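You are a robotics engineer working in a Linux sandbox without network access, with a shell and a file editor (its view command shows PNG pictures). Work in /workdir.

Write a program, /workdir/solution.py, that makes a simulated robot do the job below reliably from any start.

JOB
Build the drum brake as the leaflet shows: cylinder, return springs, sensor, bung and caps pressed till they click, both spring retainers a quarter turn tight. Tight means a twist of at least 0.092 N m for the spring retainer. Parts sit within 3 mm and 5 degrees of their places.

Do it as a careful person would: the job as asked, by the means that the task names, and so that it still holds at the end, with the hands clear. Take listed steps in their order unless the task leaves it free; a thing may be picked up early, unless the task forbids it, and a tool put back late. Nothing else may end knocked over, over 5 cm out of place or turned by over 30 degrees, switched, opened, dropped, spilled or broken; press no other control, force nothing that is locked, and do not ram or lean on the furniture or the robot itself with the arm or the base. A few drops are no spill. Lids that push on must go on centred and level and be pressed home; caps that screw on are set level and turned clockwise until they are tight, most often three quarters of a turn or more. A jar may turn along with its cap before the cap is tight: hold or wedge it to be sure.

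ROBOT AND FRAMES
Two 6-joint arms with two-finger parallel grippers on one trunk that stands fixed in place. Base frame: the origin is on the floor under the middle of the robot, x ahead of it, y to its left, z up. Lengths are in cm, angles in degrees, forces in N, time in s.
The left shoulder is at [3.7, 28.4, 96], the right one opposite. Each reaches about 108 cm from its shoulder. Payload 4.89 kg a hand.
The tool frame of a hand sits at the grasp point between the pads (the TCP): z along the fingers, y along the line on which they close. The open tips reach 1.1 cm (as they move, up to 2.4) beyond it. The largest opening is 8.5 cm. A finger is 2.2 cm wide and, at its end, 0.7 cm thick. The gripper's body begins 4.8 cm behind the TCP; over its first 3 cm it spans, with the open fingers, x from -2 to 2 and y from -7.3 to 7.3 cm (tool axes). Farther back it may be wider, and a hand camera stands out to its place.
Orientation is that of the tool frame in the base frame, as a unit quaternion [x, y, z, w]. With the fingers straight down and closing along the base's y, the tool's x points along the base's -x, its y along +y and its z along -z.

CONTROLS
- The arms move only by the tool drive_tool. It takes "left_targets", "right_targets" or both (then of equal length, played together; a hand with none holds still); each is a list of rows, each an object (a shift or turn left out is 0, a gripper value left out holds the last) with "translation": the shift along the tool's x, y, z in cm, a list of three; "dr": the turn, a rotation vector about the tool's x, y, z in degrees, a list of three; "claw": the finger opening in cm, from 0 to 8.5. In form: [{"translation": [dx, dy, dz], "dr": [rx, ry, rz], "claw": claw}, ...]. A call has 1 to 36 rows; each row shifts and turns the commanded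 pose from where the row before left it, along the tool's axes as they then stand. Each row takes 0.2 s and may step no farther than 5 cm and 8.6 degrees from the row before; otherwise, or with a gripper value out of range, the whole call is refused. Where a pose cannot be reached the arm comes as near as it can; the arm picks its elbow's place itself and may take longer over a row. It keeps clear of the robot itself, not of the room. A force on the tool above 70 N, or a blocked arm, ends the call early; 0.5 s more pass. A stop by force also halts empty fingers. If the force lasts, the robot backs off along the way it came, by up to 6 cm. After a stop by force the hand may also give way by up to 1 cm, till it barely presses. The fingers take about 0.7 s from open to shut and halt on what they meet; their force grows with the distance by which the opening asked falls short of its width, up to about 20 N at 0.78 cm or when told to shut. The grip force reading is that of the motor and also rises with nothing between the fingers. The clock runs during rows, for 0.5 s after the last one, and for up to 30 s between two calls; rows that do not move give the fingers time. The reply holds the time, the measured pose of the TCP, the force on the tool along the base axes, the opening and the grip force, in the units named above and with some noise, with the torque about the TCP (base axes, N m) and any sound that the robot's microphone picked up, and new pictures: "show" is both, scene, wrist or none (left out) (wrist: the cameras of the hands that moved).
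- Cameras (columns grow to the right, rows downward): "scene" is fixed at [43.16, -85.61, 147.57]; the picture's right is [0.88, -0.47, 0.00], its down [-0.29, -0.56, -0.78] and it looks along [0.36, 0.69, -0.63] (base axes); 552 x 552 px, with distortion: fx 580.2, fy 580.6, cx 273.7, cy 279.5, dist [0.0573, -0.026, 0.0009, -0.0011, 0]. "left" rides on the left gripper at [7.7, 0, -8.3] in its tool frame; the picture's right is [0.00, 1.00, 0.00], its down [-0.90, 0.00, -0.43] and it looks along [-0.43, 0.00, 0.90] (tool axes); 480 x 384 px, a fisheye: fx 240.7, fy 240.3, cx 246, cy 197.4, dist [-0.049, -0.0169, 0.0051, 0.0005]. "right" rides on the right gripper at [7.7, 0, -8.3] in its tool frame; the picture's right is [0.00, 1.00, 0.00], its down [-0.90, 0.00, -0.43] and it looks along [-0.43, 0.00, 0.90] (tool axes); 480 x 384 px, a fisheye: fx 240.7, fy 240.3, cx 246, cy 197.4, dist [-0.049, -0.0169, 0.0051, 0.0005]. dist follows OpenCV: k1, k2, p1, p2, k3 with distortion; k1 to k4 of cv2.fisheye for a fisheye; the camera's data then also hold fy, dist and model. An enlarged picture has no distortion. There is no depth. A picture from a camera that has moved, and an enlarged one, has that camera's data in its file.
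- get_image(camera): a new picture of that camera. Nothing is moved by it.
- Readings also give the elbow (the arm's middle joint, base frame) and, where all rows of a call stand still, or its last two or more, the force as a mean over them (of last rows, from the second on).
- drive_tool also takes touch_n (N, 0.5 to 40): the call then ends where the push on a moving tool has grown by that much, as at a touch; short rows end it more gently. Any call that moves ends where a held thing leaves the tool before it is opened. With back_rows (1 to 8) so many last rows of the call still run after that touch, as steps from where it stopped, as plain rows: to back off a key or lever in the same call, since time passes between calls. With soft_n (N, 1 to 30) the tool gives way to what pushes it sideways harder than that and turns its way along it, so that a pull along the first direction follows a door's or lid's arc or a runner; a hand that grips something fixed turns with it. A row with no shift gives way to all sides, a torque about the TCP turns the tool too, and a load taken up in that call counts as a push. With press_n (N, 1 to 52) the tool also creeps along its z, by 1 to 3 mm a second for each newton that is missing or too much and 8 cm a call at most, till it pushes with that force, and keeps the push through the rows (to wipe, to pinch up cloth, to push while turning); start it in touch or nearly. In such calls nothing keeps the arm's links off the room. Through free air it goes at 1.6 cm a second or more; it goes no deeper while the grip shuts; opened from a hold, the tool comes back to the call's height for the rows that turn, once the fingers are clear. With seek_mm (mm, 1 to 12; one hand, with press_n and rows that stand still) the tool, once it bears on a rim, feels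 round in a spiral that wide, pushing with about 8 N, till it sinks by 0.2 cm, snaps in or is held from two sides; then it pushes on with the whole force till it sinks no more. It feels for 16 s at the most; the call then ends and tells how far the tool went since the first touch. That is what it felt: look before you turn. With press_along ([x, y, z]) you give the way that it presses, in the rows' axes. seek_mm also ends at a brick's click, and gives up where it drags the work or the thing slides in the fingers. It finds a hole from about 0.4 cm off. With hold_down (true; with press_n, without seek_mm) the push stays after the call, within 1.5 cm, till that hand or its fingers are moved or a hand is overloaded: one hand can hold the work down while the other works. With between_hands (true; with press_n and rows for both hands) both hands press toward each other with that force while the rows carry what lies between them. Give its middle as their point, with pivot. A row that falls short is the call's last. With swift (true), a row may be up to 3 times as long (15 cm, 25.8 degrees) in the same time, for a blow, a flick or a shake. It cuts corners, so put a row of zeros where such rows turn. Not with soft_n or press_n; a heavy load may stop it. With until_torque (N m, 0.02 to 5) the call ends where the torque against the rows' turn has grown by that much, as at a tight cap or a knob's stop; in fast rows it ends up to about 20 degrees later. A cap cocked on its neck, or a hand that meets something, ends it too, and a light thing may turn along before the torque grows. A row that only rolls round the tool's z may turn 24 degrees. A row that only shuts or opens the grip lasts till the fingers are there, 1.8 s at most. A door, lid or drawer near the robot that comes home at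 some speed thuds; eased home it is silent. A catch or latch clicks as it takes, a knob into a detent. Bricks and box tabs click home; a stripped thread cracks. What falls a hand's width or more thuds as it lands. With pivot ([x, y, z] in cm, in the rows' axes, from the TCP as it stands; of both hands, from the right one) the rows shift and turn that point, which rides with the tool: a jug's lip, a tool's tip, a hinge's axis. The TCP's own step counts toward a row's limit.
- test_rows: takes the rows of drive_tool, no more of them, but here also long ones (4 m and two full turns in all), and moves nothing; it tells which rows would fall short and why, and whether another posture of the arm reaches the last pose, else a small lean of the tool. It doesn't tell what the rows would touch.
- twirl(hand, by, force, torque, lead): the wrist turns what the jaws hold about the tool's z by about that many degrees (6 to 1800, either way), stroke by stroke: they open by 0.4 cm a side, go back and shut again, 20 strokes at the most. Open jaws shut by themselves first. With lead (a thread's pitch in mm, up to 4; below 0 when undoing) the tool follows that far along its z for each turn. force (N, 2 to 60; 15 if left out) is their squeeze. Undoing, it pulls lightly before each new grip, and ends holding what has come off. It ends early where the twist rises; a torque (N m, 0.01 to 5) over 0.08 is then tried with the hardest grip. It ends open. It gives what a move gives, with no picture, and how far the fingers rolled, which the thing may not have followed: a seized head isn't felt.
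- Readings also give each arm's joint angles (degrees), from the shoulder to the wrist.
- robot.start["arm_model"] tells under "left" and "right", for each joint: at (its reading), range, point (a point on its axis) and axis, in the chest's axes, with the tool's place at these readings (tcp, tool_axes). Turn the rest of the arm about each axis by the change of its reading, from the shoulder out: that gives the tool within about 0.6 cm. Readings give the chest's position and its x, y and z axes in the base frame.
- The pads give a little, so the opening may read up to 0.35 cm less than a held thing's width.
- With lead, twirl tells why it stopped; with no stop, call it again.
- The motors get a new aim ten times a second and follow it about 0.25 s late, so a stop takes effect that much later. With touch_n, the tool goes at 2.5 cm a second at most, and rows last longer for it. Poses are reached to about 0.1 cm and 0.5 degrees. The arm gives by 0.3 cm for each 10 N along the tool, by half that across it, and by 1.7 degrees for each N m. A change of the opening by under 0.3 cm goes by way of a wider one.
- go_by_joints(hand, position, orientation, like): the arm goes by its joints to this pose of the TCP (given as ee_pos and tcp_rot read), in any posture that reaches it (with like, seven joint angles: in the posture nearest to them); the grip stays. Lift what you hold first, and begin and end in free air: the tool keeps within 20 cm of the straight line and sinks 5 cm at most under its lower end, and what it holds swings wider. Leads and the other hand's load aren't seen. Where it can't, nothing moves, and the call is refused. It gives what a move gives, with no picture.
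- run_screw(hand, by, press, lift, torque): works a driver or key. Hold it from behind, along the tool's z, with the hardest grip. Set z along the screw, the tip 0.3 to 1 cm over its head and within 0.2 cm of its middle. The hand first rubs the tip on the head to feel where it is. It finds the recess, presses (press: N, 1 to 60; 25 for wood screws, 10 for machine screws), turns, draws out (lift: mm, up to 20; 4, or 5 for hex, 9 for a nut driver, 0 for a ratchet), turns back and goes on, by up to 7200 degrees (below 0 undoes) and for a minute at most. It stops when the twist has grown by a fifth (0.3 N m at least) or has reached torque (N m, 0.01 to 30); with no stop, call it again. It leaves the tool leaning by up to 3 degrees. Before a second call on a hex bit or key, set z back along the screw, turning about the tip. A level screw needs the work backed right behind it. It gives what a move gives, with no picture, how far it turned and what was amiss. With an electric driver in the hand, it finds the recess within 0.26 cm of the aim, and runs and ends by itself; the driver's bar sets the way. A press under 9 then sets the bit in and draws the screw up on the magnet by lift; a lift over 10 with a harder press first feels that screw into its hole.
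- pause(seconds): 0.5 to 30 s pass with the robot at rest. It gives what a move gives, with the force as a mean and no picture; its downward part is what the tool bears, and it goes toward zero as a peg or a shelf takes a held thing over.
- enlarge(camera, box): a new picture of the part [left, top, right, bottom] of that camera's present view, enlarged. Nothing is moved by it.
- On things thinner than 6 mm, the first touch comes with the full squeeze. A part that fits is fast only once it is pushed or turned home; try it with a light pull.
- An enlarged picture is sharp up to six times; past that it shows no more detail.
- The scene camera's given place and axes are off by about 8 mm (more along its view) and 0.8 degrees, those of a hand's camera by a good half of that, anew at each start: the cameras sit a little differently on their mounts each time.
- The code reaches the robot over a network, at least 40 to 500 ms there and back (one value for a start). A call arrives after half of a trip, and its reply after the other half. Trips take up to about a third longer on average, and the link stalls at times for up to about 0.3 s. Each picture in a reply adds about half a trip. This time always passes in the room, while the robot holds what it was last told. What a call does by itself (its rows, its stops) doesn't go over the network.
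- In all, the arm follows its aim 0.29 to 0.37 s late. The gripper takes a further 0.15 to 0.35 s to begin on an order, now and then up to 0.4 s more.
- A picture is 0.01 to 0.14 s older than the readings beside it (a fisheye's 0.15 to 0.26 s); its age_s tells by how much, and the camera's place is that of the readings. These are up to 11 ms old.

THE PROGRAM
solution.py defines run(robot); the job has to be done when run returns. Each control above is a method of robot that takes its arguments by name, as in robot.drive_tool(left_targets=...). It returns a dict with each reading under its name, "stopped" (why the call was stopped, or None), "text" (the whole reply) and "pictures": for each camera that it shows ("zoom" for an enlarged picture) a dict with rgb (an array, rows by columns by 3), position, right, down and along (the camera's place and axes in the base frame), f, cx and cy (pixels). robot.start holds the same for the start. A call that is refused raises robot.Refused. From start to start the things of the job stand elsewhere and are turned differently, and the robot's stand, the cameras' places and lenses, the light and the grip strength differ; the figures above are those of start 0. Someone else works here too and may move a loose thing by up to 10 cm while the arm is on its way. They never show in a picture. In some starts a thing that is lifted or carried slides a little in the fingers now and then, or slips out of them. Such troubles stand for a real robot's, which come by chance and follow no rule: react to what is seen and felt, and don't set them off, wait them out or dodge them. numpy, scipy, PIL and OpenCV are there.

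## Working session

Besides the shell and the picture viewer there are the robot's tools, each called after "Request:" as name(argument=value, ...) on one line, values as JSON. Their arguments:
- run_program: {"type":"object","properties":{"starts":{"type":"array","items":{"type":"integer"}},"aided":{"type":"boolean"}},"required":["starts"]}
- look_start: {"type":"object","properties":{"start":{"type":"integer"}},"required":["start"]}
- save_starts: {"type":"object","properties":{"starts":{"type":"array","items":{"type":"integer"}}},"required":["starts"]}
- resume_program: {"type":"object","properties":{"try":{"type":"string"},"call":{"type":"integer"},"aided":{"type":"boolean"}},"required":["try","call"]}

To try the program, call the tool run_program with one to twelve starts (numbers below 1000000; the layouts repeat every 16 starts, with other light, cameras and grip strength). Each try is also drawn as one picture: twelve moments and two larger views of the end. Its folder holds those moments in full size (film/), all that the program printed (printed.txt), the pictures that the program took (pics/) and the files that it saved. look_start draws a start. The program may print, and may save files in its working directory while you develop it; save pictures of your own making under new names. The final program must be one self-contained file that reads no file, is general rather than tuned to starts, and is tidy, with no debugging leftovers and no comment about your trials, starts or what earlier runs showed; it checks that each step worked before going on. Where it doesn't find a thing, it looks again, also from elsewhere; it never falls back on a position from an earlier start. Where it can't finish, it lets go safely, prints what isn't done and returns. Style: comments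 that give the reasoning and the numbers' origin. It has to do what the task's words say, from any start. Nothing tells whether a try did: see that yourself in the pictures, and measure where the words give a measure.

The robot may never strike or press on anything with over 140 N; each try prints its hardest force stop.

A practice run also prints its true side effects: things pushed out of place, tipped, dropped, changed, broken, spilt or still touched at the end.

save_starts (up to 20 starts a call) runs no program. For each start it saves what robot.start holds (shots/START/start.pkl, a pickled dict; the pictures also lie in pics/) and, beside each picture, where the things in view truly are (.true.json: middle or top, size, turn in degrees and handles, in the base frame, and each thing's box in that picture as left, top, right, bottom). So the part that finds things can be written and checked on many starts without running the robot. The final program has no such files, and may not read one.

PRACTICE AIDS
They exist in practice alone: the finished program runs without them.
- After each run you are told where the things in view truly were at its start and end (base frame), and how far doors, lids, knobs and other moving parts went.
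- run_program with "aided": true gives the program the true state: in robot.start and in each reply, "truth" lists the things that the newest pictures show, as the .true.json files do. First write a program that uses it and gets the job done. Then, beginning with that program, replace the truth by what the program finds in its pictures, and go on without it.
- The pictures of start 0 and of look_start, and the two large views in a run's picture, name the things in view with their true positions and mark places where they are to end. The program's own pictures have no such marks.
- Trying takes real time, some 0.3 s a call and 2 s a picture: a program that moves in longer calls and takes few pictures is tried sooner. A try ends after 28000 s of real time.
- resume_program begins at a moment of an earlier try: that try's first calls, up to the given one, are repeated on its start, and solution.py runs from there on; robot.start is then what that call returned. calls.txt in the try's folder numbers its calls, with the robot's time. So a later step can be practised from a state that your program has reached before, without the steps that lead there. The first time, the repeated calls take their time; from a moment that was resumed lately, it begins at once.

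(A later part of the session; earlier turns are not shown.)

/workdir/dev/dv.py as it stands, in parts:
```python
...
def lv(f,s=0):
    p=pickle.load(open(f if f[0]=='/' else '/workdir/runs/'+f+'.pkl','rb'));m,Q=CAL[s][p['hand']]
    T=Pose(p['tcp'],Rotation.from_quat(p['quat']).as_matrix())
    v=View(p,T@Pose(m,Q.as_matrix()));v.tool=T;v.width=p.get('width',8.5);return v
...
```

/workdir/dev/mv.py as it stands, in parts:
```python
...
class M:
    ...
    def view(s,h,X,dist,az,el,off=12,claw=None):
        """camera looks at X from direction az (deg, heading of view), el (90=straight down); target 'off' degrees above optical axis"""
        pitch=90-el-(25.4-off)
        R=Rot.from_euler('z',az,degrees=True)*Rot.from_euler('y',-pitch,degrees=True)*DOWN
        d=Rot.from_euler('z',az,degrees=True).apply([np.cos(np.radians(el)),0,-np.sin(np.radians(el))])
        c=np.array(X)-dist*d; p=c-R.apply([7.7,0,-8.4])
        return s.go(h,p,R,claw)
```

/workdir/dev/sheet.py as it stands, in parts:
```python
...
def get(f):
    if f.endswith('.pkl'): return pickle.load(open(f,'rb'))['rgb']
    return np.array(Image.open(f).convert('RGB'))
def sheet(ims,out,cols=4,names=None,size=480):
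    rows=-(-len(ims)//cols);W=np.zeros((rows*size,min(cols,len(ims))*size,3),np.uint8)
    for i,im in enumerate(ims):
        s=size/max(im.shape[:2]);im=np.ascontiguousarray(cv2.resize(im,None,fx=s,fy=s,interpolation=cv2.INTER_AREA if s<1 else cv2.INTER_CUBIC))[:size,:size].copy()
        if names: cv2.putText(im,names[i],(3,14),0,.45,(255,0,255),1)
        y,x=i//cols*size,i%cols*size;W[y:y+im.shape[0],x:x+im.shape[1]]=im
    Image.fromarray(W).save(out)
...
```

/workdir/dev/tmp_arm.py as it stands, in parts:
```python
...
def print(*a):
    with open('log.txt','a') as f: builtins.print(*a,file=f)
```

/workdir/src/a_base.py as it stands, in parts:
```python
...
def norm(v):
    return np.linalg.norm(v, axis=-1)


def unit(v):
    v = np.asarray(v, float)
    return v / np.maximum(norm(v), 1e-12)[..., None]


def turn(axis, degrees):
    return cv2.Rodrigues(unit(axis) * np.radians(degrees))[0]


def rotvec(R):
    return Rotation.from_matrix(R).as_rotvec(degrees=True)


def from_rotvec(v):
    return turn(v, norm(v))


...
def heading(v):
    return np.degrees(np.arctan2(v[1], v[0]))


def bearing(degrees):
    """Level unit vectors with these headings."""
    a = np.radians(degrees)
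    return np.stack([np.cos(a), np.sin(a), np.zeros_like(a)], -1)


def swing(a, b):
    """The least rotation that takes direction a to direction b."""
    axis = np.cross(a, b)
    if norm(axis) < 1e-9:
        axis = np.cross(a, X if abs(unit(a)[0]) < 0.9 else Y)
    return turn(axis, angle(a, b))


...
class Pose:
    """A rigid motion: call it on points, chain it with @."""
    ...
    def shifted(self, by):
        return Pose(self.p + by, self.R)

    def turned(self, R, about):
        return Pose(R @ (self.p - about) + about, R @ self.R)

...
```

View /workdir/pics/s.png

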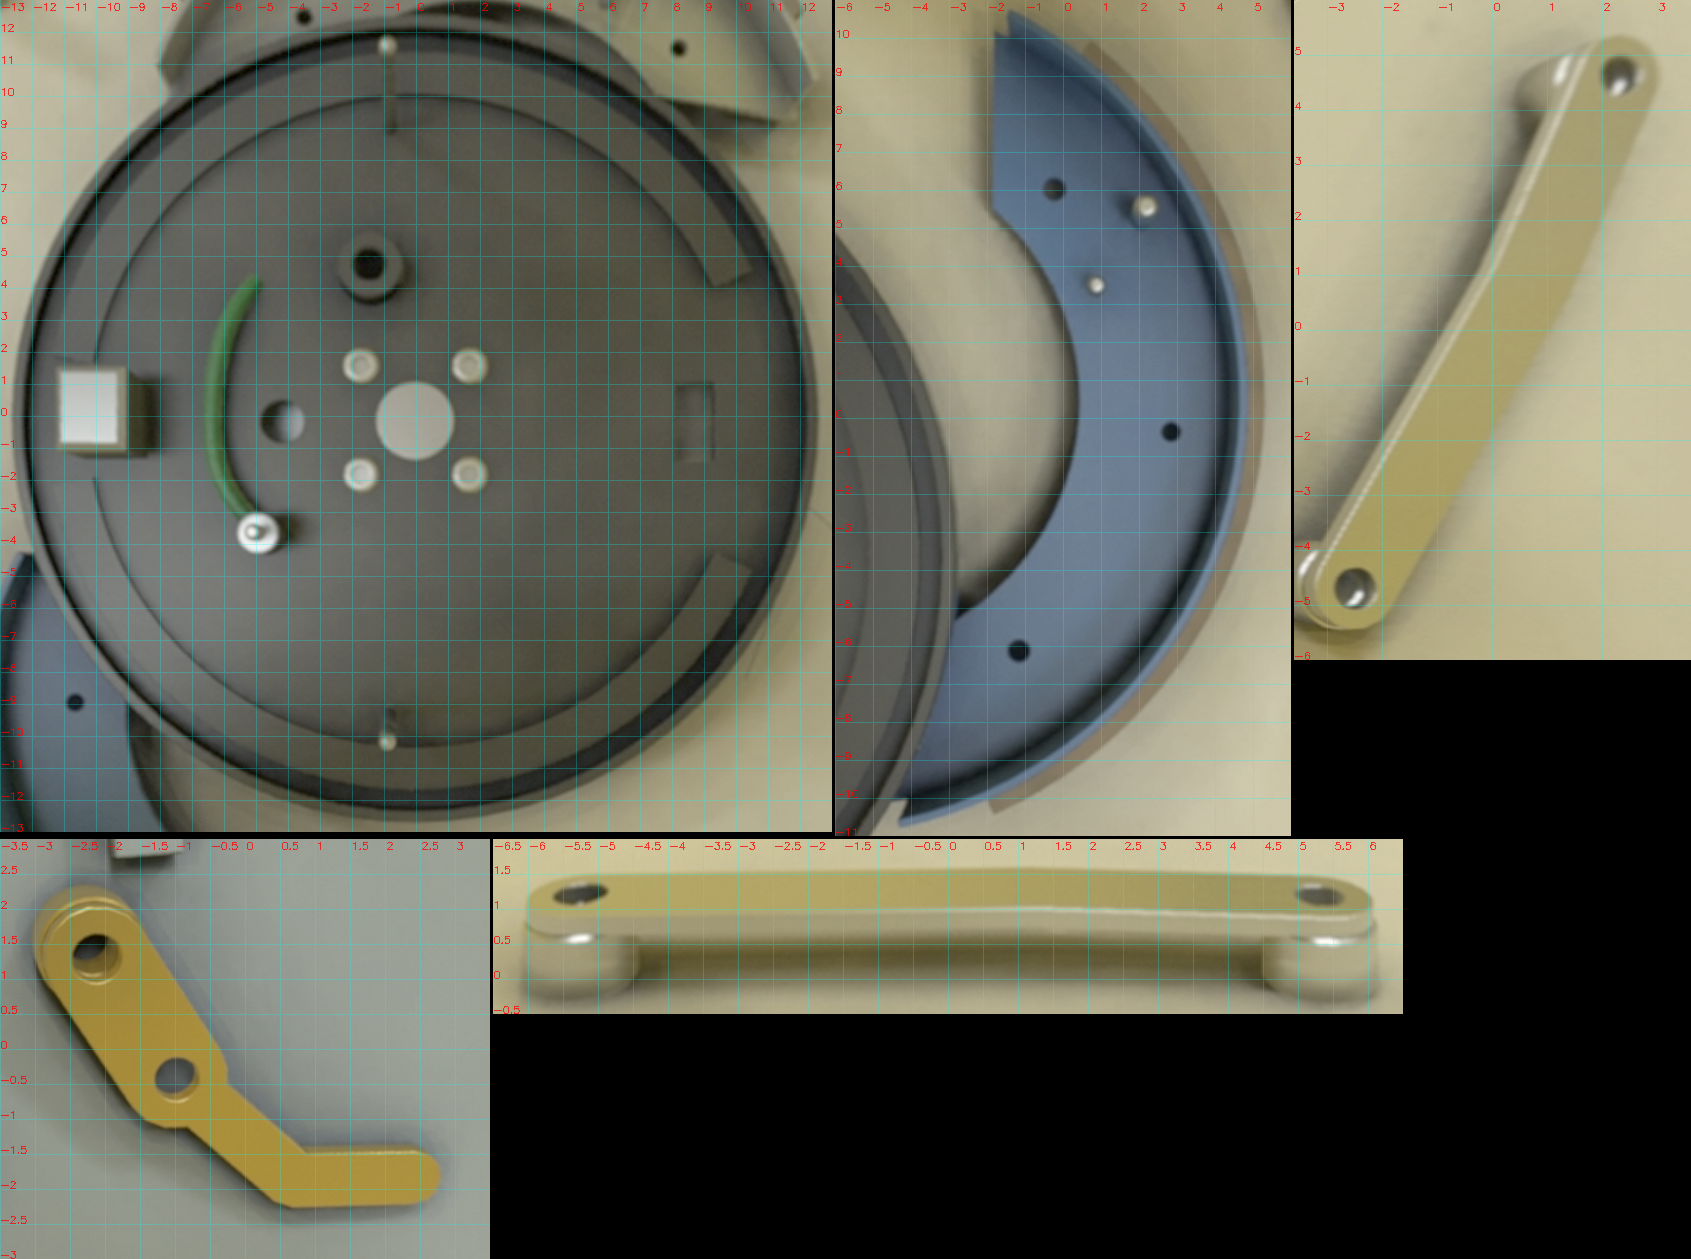

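```bash
cd /workdir; cat > src/b_solids.py <<'EOF'


# ---------------------------------------------------------------------------- solids

FAR = 1.2    # distances to a solid are known up to here; no clearance that is asked for is larger
CELL = 0.02  # raster of the distance maps


def stations(a, b, step):
    """Evenly spread points on the line from a to b, about a step apart."""
    n = max(1, round(norm(b - a) / step))
    return a + (np.arange(n)[:, None] + 0.5) / n * (b - a)


def edge_rows(points, tangent, normal_a, normal_b):
    """Edge samples as rows of place, direction and the normals of the two faces that meet."""
    return np.stack(np.broadcast_arrays(points, tangent, normal_a, normal_b), -2).reshape(-1, 4, 3)


class Outline:
    """Signed distance to closed loops in a plane; a loop inside another is a hole."""

    def __init__(self, loops):
        self.low = np.vstack(loops).min(0) - FAR
        size = np.ceil((np.vstack(loops).max(0) + FAR - self.low) / CELL).astype(int) + 2
        mask = np.zeros(size[::-1], np.uint8)
        cv2.fillPoly(mask, [np.round((loop - self.low) / CELL).astype(np.int32) for loop in loops], 1)
        inside, outside = (cv2.distanceTransform(m, cv2.DIST_L2, 5) for m in (mask, 1 - mask))
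        # hundredths of a cm fit a byte
        self.map = np.clip((outside - inside + mask) * CELL * 100, -120, 120).astype(np.int8)

    def __call__(self, u, v):
        rows, columns = self.map.shape
        i = np.clip((v - self.low[1]) / CELL + 0.5, 0, rows - 1).astype(int)
        j = np.clip((u - self.low[0]) / CELL + 0.5, 0, columns - 1).astype(int)
        return self.map[i, j] / 100


class Turned:
    """A solid of revolution; its profile of (radius, height) runs out, up and back in."""

    def __init__(self, profile, at=(0, 0, 0), axis=Z):
        self.profile = np.array(profile, float)
        self.pose = Pose(at, swing(Z, axis))
        r, z = self.profile.T
        self.low, self.high = np.array([-r.max(), -r.max(), z.min()]), np.array([r.max(), r.max(), z.max()])

    @functools.cached_property
    def outline(self):
        r, z = self.profile.T
        return Outline([np.c_[np.where(r > 0, r, -FAR), z]])  # the axis is no surface

    def distance(self, p):
        return self.outline(np.hypot(p[:, 0], p[:, 1]), p[:, 2])

    def edges(self, step):
        corners, following = self.profile, np.roll(self.profile, -1, 0)
        runs = unit(following - corners)
        normals = np.c_[runs[:, 1], -runs[:, 0]]

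        def spun(rz, degrees):
            return rz[..., :1] * bearing(degrees) + rz[..., 1:] * Z

        for i, (a, b) in enumerate(zip(corners, following)):
            if a[0] > 0:
                around = np.linspace(0, 360, max(6, round(2 * np.pi * a[0] / step)), endpoint=False)
                yield edge_rows(spun(a, around), bearing(around + 90),
                                spun(normals[i - 1], around), spun(normals[i], around))
            if max(a[0], b[0]) > 0 and abs(runs[i, 1]) > 0.05:
                half = min(15.0, 4 / np.sqrt(max(a[0], b[0])))  # facets within 0.03 mm of round
                around = np.arange(0, 360, 2 * half)
                yield edge_rows(spun(stations(a, b, step)[:, None], around), spun(runs[i], around),
                                spun(normals[i], around - half), spun(normals[i], around + half))


class Slab:
    """A flat solid: an anticlockwise outline with round holes (x, y, radius), between two heights."""

    def __init__(self, loop, bottom, top, holes=(), pose=Pose()):
        self.loops = [np.array(loop, float)] + [arc((x, y), r, 360, 0)[:-1] for x, y, r in holes]
        self.pose = pose
        self.low, self.high = np.r_[self.loops[0].min(0), bottom], np.r_[self.loops[0].max(0), top]

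    @functools.cached_property
    def outline(self):
        return Outline(self.loops)

    def distance(self, p):
        across = self.outline(p[:, 0], p[:, 1])
        along = np.maximum(self.low[2] - p[:, 2], p[:, 2] - self.high[2])
        return np.where((across > 0) & (along > 0), np.hypot(across, along), np.maximum(across, along))

    def edges(self, step):
        bottom, top = self.low[2] * Z, self.high[2] * Z
        for loop in self.loops:
            corners = np.c_[loop, np.zeros(len(loop))]
            following = np.roll(corners, -1, 0)
            runs = unit(following - corners)
            normals = np.cross(runs, Z)
            for i, (a, b) in enumerate(zip(corners, following)):
                yield edge_rows(stations(a, b, step) + bottom, runs[i], normals[i], -Z)
                yield edge_rows(stations(a, b, step) + top, runs[i], normals[i], Z)
                yield edge_rows(stations(a + bottom, a + top, step), Z, normals[i - 1], normals[i])


class Box(Slab):
    """A block given by its three spans."""

    def __init__(self, xs, ys, zs, pose=Pose()):
        (x0, x1), (y0, y1) = sorted(xs), sorted(ys)
        super().__init__([(x0, y0), (x1, y0), (x1, y1), (x0, y1)], *sorted(zs), pose=pose)

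    def distance(self, p):
        out = np.maximum(self.low - p, p - self.high)
        return norm(np.maximum(out, 0)) + np.minimum(out.max(1), 0)


def arc(centre, radius, first, last):
    step = min(22.0, 10 / np.sqrt(radius))
    degrees = np.linspace(first, last, int(abs(last - first) / step) + 2)
    return centre + radius * bearing(degrees)[:, :2]


def strip(path, half):
    """Outline of a bar with round ends along a path."""
    def one_side(points):
        runs = unit(np.diff(points, axis=0))
        right = np.c_[runs[:, 1], -runs[:, 0]]
        bends = [p + half * (a + b) / (1 + a @ b) for p, a, b in zip(points[1:], right, right[1:])]
        return bends + list(arc(points[-1], half, heading(right[-1]), heading(right[-1]) + 180))

    path = np.array(path, float)
    return one_side(path) + one_side(path[::-1])


def rod(a, b, radius):
    length = norm(np.subtract(b, a))
    return Turned([(0, 0), (radius, 0), (radius, length), (0, length)], a, np.subtract(b, a))


def peg(x, y, bottom, top, radius, point):
    """An upright pin whose last stretch tapers."""
    return Turned([(0, bottom), (radius, bottom), (radius, top - point), (0.4 * radius, top), (0, top)], (x, y, 0))


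class Body:
    """A rigid union of solids."""

    def __init__(self, solids, step=0.1):
        self.solids, self.step = solids, step
        corners = np.array([s.pose(list(itertools.product(*zip(s.low, s.high)))) for s in solids])
        self.corners = corners
        self.lows, self.highs = corners.min(1), corners.max(1)
        self.low, self.high = self.lows.min(0), self.highs.max(0)
        self.centre = (self.low + self.high) / 2

    def distance(self, points, reach=FAR):
        """Signed distance of points, cut off at reach."""
        flat = points.reshape(-1, 3)
        result = np.full(len(flat), reach)
        if len(flat):
            columns = np.ascontiguousarray(flat.T)
            close = ((self.lows - reach < columns.max(1)) & (self.highs + reach > columns.min(1))).all(1)
            for i in np.flatnonzero(close):
                near = np.flatnonzero(((columns > self.lows[i, :, None] - reach)
                                       & (columns < self.highs[i, :, None] + reach)).all(0))
                solid = self.solids[i]
                local = (flat[near] - solid.pose.p) @ solid.pose.R
                result[near] = np.minimum(result[near], solid.distance(local))
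        return result.reshape(points.shape[:-1])

    @functools.cached_property
    def edges(self):
        rows = []
        for solid in self.solids:
            local = np.vstack(list(solid.edges(self.step))) @ solid.pose.R.T
            local[:, 0] += solid.pose.p
            rows.append(local)
        rows = np.vstack(rows)
        return rows[self.distance(rows[:, 0], 0.0) > -0.03].astype(np.float32)

    @functools.cached_property
    def skin(self):
        """Points all over the edges and the round faces, about 2 mm apart."""
        points = self.edges[:, 0].astype(float)
        return points[np.unique(np.round(points / max(0.2, self.step)), axis=0, return_index=True)[1]]

    @functools.cached_property
    def core(self):
        """Points spread evenly through the inside."""
        points = np.random.default_rng(0).uniform(self.low, self.high, (12000, 3))
        return points[self.distance(points, 0.0) < -0.03][:1000]

    @functools.cached_property
    def radius(self):
        return norm(self.skin - self.centre).max()

    def hides(self, points, eye, length):
        """Which points this body covers, as seen from eye; the steps are finer than any sheet is thick."""
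        steps = np.r_[0.06, 0.14, np.arange(0.25, length, 0.17)]
        rays = points[:, None] + steps[:, None] * unit(eye - points)[:, None]
        return self.distance(rays, 0.0).min(1) < -0.01

    def visible_edges(self, eye, most):
        """Places, directions and weights of the edges seen from eye; creases show less than outlines."""
        place, direction, a, b = self.edges.transpose(1, 0, 2)
        sight = eye - place
        front_a, front_b = (np.einsum('ij,ij->i', n, sight) > 0 for n in (a, b))
        bend = 1 - np.einsum('ij,ij->i', a, b)
        weight = np.where(front_a != front_b, 1.0, front_a * (bend > 0.2) * np.clip(bend, 0.3, 0.7))
        keep = thinned(np.flatnonzero(weight), 2 * most)
        lifted = place[keep] + 0.03 * unit(a[keep] + b[keep])
        keep = thinned(keep[~self.hides(lifted, eye, min(2 * self.radius, 7))], most)
        return place[keep].astype(float), direction[keep].astype(float), weight[keep]


def thinned(items, most):
    """At most so many of the items; golden-ratio steps keep clear of any period in their order."""
    return items[(np.arange(len(items)) * 0.618034) % 1 * len(items) < most]
EOF
cat > src/d_vision.py <<'EOF'


# ---------------------------------------------------------------------------- pictures

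class View:
    """A picture with the pose of its camera."""

    def __init__(self, picture, eye):
        self.rgb, self.eye = picture.get('rgb'), eye
        self.f = np.array([picture['f'], picture.get('fy', picture['f'])])
        self.c = np.array([picture['cx'], picture['cy']])
        self.fisheye = picture['dist'] if picture.get('model') == 'fisheye' else None
        self.screens = []  # (body, pose) of the hands, which may stand in the line of sight

    def project(self, points):
        local = (np.asarray(points) - self.eye.p) @ self.eye.R
        if self.fisheye is None:
            return local[..., :2] / np.maximum(local[..., 2:], 0.1) * self.f + self.c
        off = np.maximum(norm(local[..., :2]), 1e-9)
        theta = np.arctan2(off, local[..., 2])
        bent = theta * np.polyval([*self.fisheye[::-1], 1], theta ** 2)
        return local[..., :2] * (bent / off)[..., None] * self.f + self.c

    def ray(self, pixels):
        flat = (np.asarray(pixels) - self.c) / self.f
        return unit(np.concatenate([flat, np.ones_like(flat[..., :1])], -1) @ self.eye.R.T)

    def on_level(self, pixels, height):
        ray = self.ray(pixels)
        return self.eye.p + ray * (height - self.eye.p[2]) / ray[..., 2:]

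    def shows(self, points, border=3):
        pixels = self.project(points)
        return ((pixels > border) & (pixels < np.array(self.rgb.shape[1::-1]) - 1 - border)).all(-1)

    def pixel_size(self, point):
        return (point - self.eye.p) @ self.eye.R[:, 2] / self.f[0]

    def sample(self, image, points):
        """Values of an image of this view at a two-dimensional array of points."""
        return cv2.remap(image, self.project(points).astype(np.float32), None, cv2.INTER_LINEAR)

    @functools.cached_property
    def field(self):
        return edge_field(self.rgb)


def edge_field(rgb):
    """Colour edges as vectors at twice the gradient's angle; a length of 1 is a just clear edge.

    The logarithm makes the contrast independent of the exposure. Most of any picture is plain,
    so the median gradient tells its grain.
    """
    image = cv2.GaussianBlur(np.log(rgb.astype(np.float32) + 30), (0, 0), 1.1)
    gx, gy = cv2.Scharr(image, -1, 1, 0, scale=1 / 32), cv2.Scharr(image, -1, 0, 1, scale=1 / 32)
    third = np.full((1, 3), 1 / 3, np.float32)
    a, b = cv2.transform(gx * gx - gy * gy, third), cv2.transform(2 * gx * gy, third)
    slope = np.sqrt(cv2.magnitude(a, b)) + 1e-9
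    clear = max(0.008, 4 * float(np.median(slope[::4, ::4])))
    return cv2.merge([a, b]) / (slope * clear)[..., None]


class Probes:
    """Short search lines across a body's edges in one view, with the picture edges they cross."""

    def __init__(self, body, pose, view, reach, screens, most):
        eye = view.eye.p
        place, direction, weight = body.visible_edges(pose.inv(eye), most)
        points, direction = pose(place), direction @ pose.R.T
        across = np.cross(direction, unit(points - eye))
        self.wanted = weight @ norm(across)
        keep = view.shows(points) & (norm(across) > 0.25)
        for other, where in [*screens, *view.screens]:
            keep[keep] = ~other.hides(where.inv(points[keep]), where.inv(eye), 9)
        self.place, self.start = place[keep], points[keep]
        self.weight, self.across = (weight * norm(across))[keep], unit(across[keep])
        self.pixel = view.pixel_size(pose(body.centre))
        count = int(np.clip(reach / self.pixel, 4, 30))
        shifts = np.linspace(-reach, reach, 2 * count + 1)
        self.shift = np.tile(shifts[1:-1], (len(self.start), 1))
        self.strength = np.zeros_like(self.shift)
        if not keep.any():
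            return
        run = unit(view.project(self.start + 0.01 * direction[keep]) - view.project(self.start))
        doubled = np.c_[run[:, 1] ** 2 - run[:, 0] ** 2, -2 * run[:, 0] * run[:, 1]]
        field = view.sample(view.field, self.start[:, None] + shifts[:, None] * self.across[:, None])
        size = norm(field) + 1e-6
        profile = size * np.maximum(np.einsum('ijk,ik->ij', field, doubled) / size, 0) ** 3
        before, here, after = profile[:, :-2], profile[:, 1:-1], profile[:, 2:]
        peak = (here > before) & (here >= after)
        self.shift += peak * (after - before) / np.maximum(2 * here - before - after, 1e-6) * reach / count / 2
        self.strength = peak * here

    def match(self, pose, spread):
        """For each line: how far off the picture's edge is, how much that counts, and how well it is met."""
        spread = max(spread, 1.1 * self.pixel)
        off = self.shift - np.einsum('ij,ij->i', pose(self.place) - self.start, self.across)[:, None]
        near = np.exp(-0.5 * (off / spread) ** 2)
        clear = self.strength ** 2 / (1 + self.strength ** 2)
        pull = near * clear * np.sqrt(np.minimum(self.strength, 9))  # of two edges, prefer the stronger
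        total = pull.sum(1)
        return (pull * off).sum(1) / (total + 1e-9), self.weight * total / (total + 0.25), (near * clear).max(1)


class Fit:
    """The pose near a guess at which a body's edges lie best on those of the views.

    score is the share of the expected edges that the pictures show, weakest the same for the
    worst view, seen the share that nothing hides. belief is (pose, axes, give): a pose that is
    known beforehand, to within so many cm and degrees along and about these axes.
    """

    def __init__(self, body, pose, views, reaches=(0.4, 0.15, 0.08), screens=(), belief=None, most=200):
        for reach in reaches:
            self.probes = [Probes(body, pose, view, reach, screens, most) for view in views]
            for spread in np.geomspace(reach / 2, reach / 6, 5):
                pose = self.improved(body, pose, spread, belief)
        self.pose = pose
        met = np.array([p.match(pose, 0.03)[2] @ p.weight for p in self.probes])
        weight = np.array([p.weight.sum() for p in self.probes])
        self.score = met.sum() / (weight.sum() + 1)
        self.weakest = ((met + 3 * self.score) / (weight + 3)).min()
        self.seen = weight.sum() / sum(p.wanted for p in self.probes)

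    def improved(self, body, pose, spread, belief):
        """One Gauss-Newton step; a little damping stills what the views leave open."""
        centre = pose(body.centre)
        normal = np.diag([0.1] * 3 + [0.02] * 3)
        target = np.zeros(6)
        for probes in self.probes:
            off, weight, _ = probes.match(pose, spread)
            rows = np.c_[probes.across, np.cross(pose(probes.place) - centre, probes.across)]
            normal += rows.T @ (rows * weight[:, None])
            target += rows.T @ (off * weight)
        if belief:
            known, axes, give = belief
            # edge errors go together along an edge, so one sample counts as good to only 1 mm
            rows = np.kron(np.eye(2), axes.T) * (0.1 / np.r_[give[:3], np.radians(give[3:])])[:, None]
            off = np.r_[known(body.centre) - centre, np.radians(rotvec(known.R @ pose.R.T))]
            normal += rows.T @ rows
            target += rows.T @ rows @ off
        step = np.linalg.solve(normal, target)
        return pose.turned(from_rotvec(np.degrees(step[3:])), centre).shifted(step[:3])
EOF
cat >> dev/dv.py <<'EOF'
def over(v,items,gam=.7,size=None):
    im=(255*(v.rgb/255.)**gam).astype('u1');k=1
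    if size: k=size/im.shape[0];im=cv2.resize(im,None,fx=k,fy=k,interpolation=cv2.INTER_AREA if k<1 else cv2.INTER_CUBIC)
    for b,p in items:
        P,T,w=b.visible_edges(p.inv(v.eye.p),2500)
        for q in (v.project(p(P))+.5)*k-.5:
            if 0<=q[0]<im.shape[1]-1 and 0<=q[1]<im.shape[0]-1: im[int(q[1]+.5),int(q[0]+.5)]=(255,0,255)
    return im
import re
def dimfit(text,cases,rounds=4,reach=.12,step=.1,most=500,fixed=False,prior=.15):
    """text: expression with name=value list first; cases: [(pose,[views])]"""
    head,expr=text.split(';',1);names=[t.split('=')[0].strip() for t in head.split(',')];x=np.array([float(t.split('=')[1]) for t in head.split(',')]);x0=x.copy()
    def solids(x): return eval(expr,{**globals(),**dict(zip(names,x))})
    def pts(x): return np.vstack([s.pose(np.vstack(list(s.edges(step)))[:,0]) for s in solids(x)])
    from scipy.spatial import cKDTree
    poses=[c[0] for c in cases]
    for it in range(rounds):
        B=Body(solids(x),step);P0=pts(x);tree=cKDTree(P0);D=[]
        for i in range(len(x)):
            for e in(1e-4,-1e-4):
                P1=pts(x+e*np.eye(len(x))[i])
                if len(P1)==len(P0): D.append((P1-P0)/e);break
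            else: D.append(P0*0);print('no derivative',names[i])
        D=np.array(D);n=len(x);N=np.zeros((n+6*len(cases),)*2);b=np.zeros(len(N));sc=[]
        r=reach*(1 if it<rounds/2 else .6)
        for k,(c,views) in enumerate(cases):
            if not fixed: f=Fit(B,poses[k],views,(.3,.12) if it==0 else (.08,),most=most);poses[k]=f.pose;sc.append(f.score)
            for v in views:
                p=Probes(B,poses[k],v,r,(),most)
                if not len(p.place): continue
                off,w,met=p.match(poses[k],r/3);idx=tree.query(p.place)[1]
                J=np.zeros((len(off),len(N)));J[:,:n]=np.einsum('kij,ij->ik',D[:,idx],p.across@poses[k].R)
                if not fixed: J[:,n+6*k:n+6*k+6]=np.c_[p.across,np.cross(p.start-poses[k](B.centre),p.across)]
                N+=J.T@(J*w[:,None]);b+=J.T@(off*w)
        N+=np.eye(len(N))*.05;N[:n,:n]+=np.eye(n)*prior;b[:n]+=prior*(x0-x)
        d=np.linalg.solve(N,b);x=x+d[:n]
        for k in range(len(cases)):
            s=d[n+6*k:n+6*k+6];poses[k]=poses[k].turned(from_rotvec(np.degrees(s[3:])),poses[k](B.centre)).shifted(s[:3])
    print(', '.join(f'{a}={v:.3f}' for a,v in zip(names,x)),np.round(sc,2),[p.p for p in poses[:2]])
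    return Body(solids(x),step),poses
EOF
cd dev; cat > fit1.py <<'EOF'
from dv import *
V=lambda n,k:[lv(f'006_start0/{n}{i}') for i in k]
ims=[]
def do(text,pose,views,show=(0,1),**kw):
    B,ps=dimfit(text,[(pose,views)],rounds=6,**kw)
    for i in show: ims.append(over(views[i],[(B,ps[0])])[::-1,::-1])
do('a=.45,b=1.4,c=.8,d=3.2,e=.6,f=4.05,g=.4,h=.12,i=.1;[Turned([(0,0),(a-h,0),(a,h),(a,b),(c,b),(c,d-i),(c-i,d),(e,d),(e,f),(g,f),(g,d),(0,d)])]',Pose([65.72,14.2,74]),V('sensor',(0,1,2)),(2,))
do('a=.65,b=.65,c=1,d=.9,e=.82,f=1.05,g=2.3,h=.12,i=.12;[Turned([(0,0),(a-h,0),(a,h),(a,b),(c,b),(c,d),(e,f),(a,f),(a,g-i),(a-i,g),(0,g)])]',Pose([67.29,-39.89,75]),V('bung',(0,1)),(1,))
do('a=.97,b=.9,c=.79,d=.45,e=.245;[Turned([(e,0),(a,0),(a,b),(c,b),(c-.1,d),(e,d)])]',Pose([73.58,-50.83,74]),V('ret',(0,1,2)),(2,))
do('a=.75,b=1,c=.12,d=.12;[Turned([(.3,0),(a,0),(a,b-d),(a-c,b),(0,b),(0,.6),(.3,.6)])]',Pose([87.84,-51.74,74]),V('cap',(0,1)),(1,))
do('a=.75,b=.16,c=.68,d=2.2,e=.3;[Turned([(e,0),(a,0),(a,b),(c,b),(c,d-b),(a,d-b),(a,d),(e,d)])]',Pose([85.74,-58.19,74]),V('hold',(0,1)),(1,))
do('a=.93,b=.15,c=.1,d=1.3,e=1.1,f=1.3,g=1.05,h=.65,i=1.9,j=.12,k=.6,l=-1.52,m=-1.23;[Turned([(0,-1.9),(a-b,-1.9),(a,b-1.9),(a,l),(a+.01,l),(a+.01,m),(a,m),(a,c),(d,c),(d,k-.1),(d-.1,k),(d,k+.1),(d,e),(g,f),(h,f),(h,i-j),(h-j,i),(0,i)],axis=X)]',Pose([61.25,45,75.2],turn(Z,-76)@turn(Y,-10)),V('piston',(0,1,2,3)),(1,3))
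do('a=1.35,b=2.6,c=.97,d=1.07,e=2.87,f=1.7,g=1,h=.6,i=1.8,j=1.22,k=.57;[Turned([(c,.1-b),(d,-b),(a,-b),(a,b),(d,b),(c,b-.1)],(0,0,e),X),rod((-.6,0,e),(.6,0,e),a),Box((-f,f),(-g,g),(h,i)),Box((-j,j),(-k,k),(0,h+.1))]',Pose([101.3,30,74],turn(Z,-99)),V('cyl',(0,1,2)),(1,2))
sp='[rod((-a,0,0),(a,0,0),r),*[q for s in(1,-1) for q in (rod((s*(a+.45),0,0),(s*(b-.1),0,0),w),rod((s*b,0,-.1),(s*b,0,-c),w))]]'
do('a=4.85,r=.53,b=6.1,c=1.35,w=.1;'+sp,Pose([83.2,36.2,75.55],turn(Z,84)@turn(X,-90)),V('red',(0,1))+V('strut',(0,2)),())
do('a=3.45,r=.53,b=5.2,c=1.35,w=.1;'+sp,Pose([95.5,43.35,75.5],turn(Z,23)@turn(X,43)@turn(Y,0)),V('green',(0,1,2)),(0,))
do('a=5.45,r=.5,b=7.2,c=.7,t=.15,h=.33,u=-3.9,v=-3.5,s=1,g=6;[rod((-a,0,0),(a,0,0),r),rod((u,0,0),(v,0,0),s),*[Slab(strip([(q*g,0),(q*b,0)],c),-t,t,[(q*b,0,h)]) for q in (1,-1)]]',Pose([79.5,36.5,76.75],turn(Z,-90)),V('strut',(0,1,2)),(2,))
do('px=3.6,py=-4.5,bx=6.9,by=1.2,w=.72,h=.37,r=.8,t=.9,u=1.2;[Slab(strip([(px,py),(bx,by),(8.4,4.8)],w),t,u,[(px,py,h),(8.4,4.8,h)]),*[Turned([(h,0),(r,0),(r,t),(h,t)],(*q,0)) for q in((px,py),(8.4,4.8))]]',Pose([103.8,-40.3,74],turn(Z,40))@Pose([-6.05,-.17,0]),V('lever',(0,1,2)),(0,))
do('hx=-7.2,hy=3,bx=-5.4,by=1.5,ex=-3.6,ey=1.5,w=.72,v=.39,h=.35,g=.32,r=.85,t=.9,u=1.2;[Slab(strip([(hx,hy),(-8.4,4.8)],w),t,u,[(hx,hy,g),(-8.4,4.8,h)]),Slab(strip([(hx+.55,hy-.46),(bx,by),(ex,ey)],v),t,u),Turned([(h,0),(r,0),(r,t),(h,t)],(-8.4,4.8,0))]',Pose([89.6,-36.8,75.3],turn(Z,86)@turn([.6,1,0],11))@Pose([6.25,-3.4,-.6]),V('pawl',(0,1,2)),(0,2))
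sheet(ims,'../pics/s.png',4,size=440)
EOF
time python3 fit1.py
```

```text
a=0.443, b=1.441, c=0.788, d=3.144, e=0.582, f=3.966, g=0.410, h=0.107, i=0.123 [0.77] [array([65.672, 14.236, 74.023])]
a=0.647, b=0.590, c=1.000, d=0.839, e=0.783, f=1.008, g=2.201, h=0.038, i=0.103 [0.77] [array([ 67.274, -39.904,  75.106])]
a=0.976, b=0.901, c=0.791, d=0.532, e=0.253 [0.74] [array([ 73.572, -50.836,  74.035])]
a=0.741, b=0.990, c=0.110, d=0.086 [0.8] [array([ 87.866, -51.677,  74.025])]
a=0.722, b=0.150, c=0.699, d=2.193, e=0.261 [0.73] [array([ 85.748, -58.173,  73.996])]
a=0.953, b=0.140, c=0.114, d=1.296, e=1.153, f=1.309, g=1.095, h=0.658, i=1.906, j=0.149, k=0.617, l=-1.499, m=-1.204 [0.81] [array([61.221, 45.018, 75.227])]
a=1.346, b=2.588, c=0.971, d=1.052, e=2.929, f=1.690, g=0.983, h=0.634, i=1.839, j=1.193, k=0.582 [0.75] [array([101.335,  29.989,  73.953])]
a=4.793, r=0.503, b=6.111, c=1.371, w=0.101 [0.73] [array([83.195, 36.265, 75.501])]
a=3.477, r=0.538, b=5.226, c=1.342, w=0.067 [0.33] [array([95.463, 43.597, 75.397])]
a=5.405, r=0.485, b=7.215, c=0.684, t=0.119, h=0.339, u=-3.793, v=-3.407, s=1.037, g=5.824 [0.76] [array([79.512, 36.513, 76.702])]
px=3.554, py=-4.607, bx=6.829, by=1.106, w=0.708, h=0.379, r=0.800, t=0.872, u=1.261 [0.72] [array([ 99.245, -44.211,  73.977])]
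hx=-7.166, hy=3.021, bx=-5.320, by=1.455, ex=-3.550, ey=1.501, w=0.747, v=0.416, h=0.345, g=0.315, r=0.794, t=0.888, u=1.149 [0.83] [array([ 93.343, -31.071,  73.666])]
real	0m6.217s
user	0m6.203s
sys	0m0.120s
```

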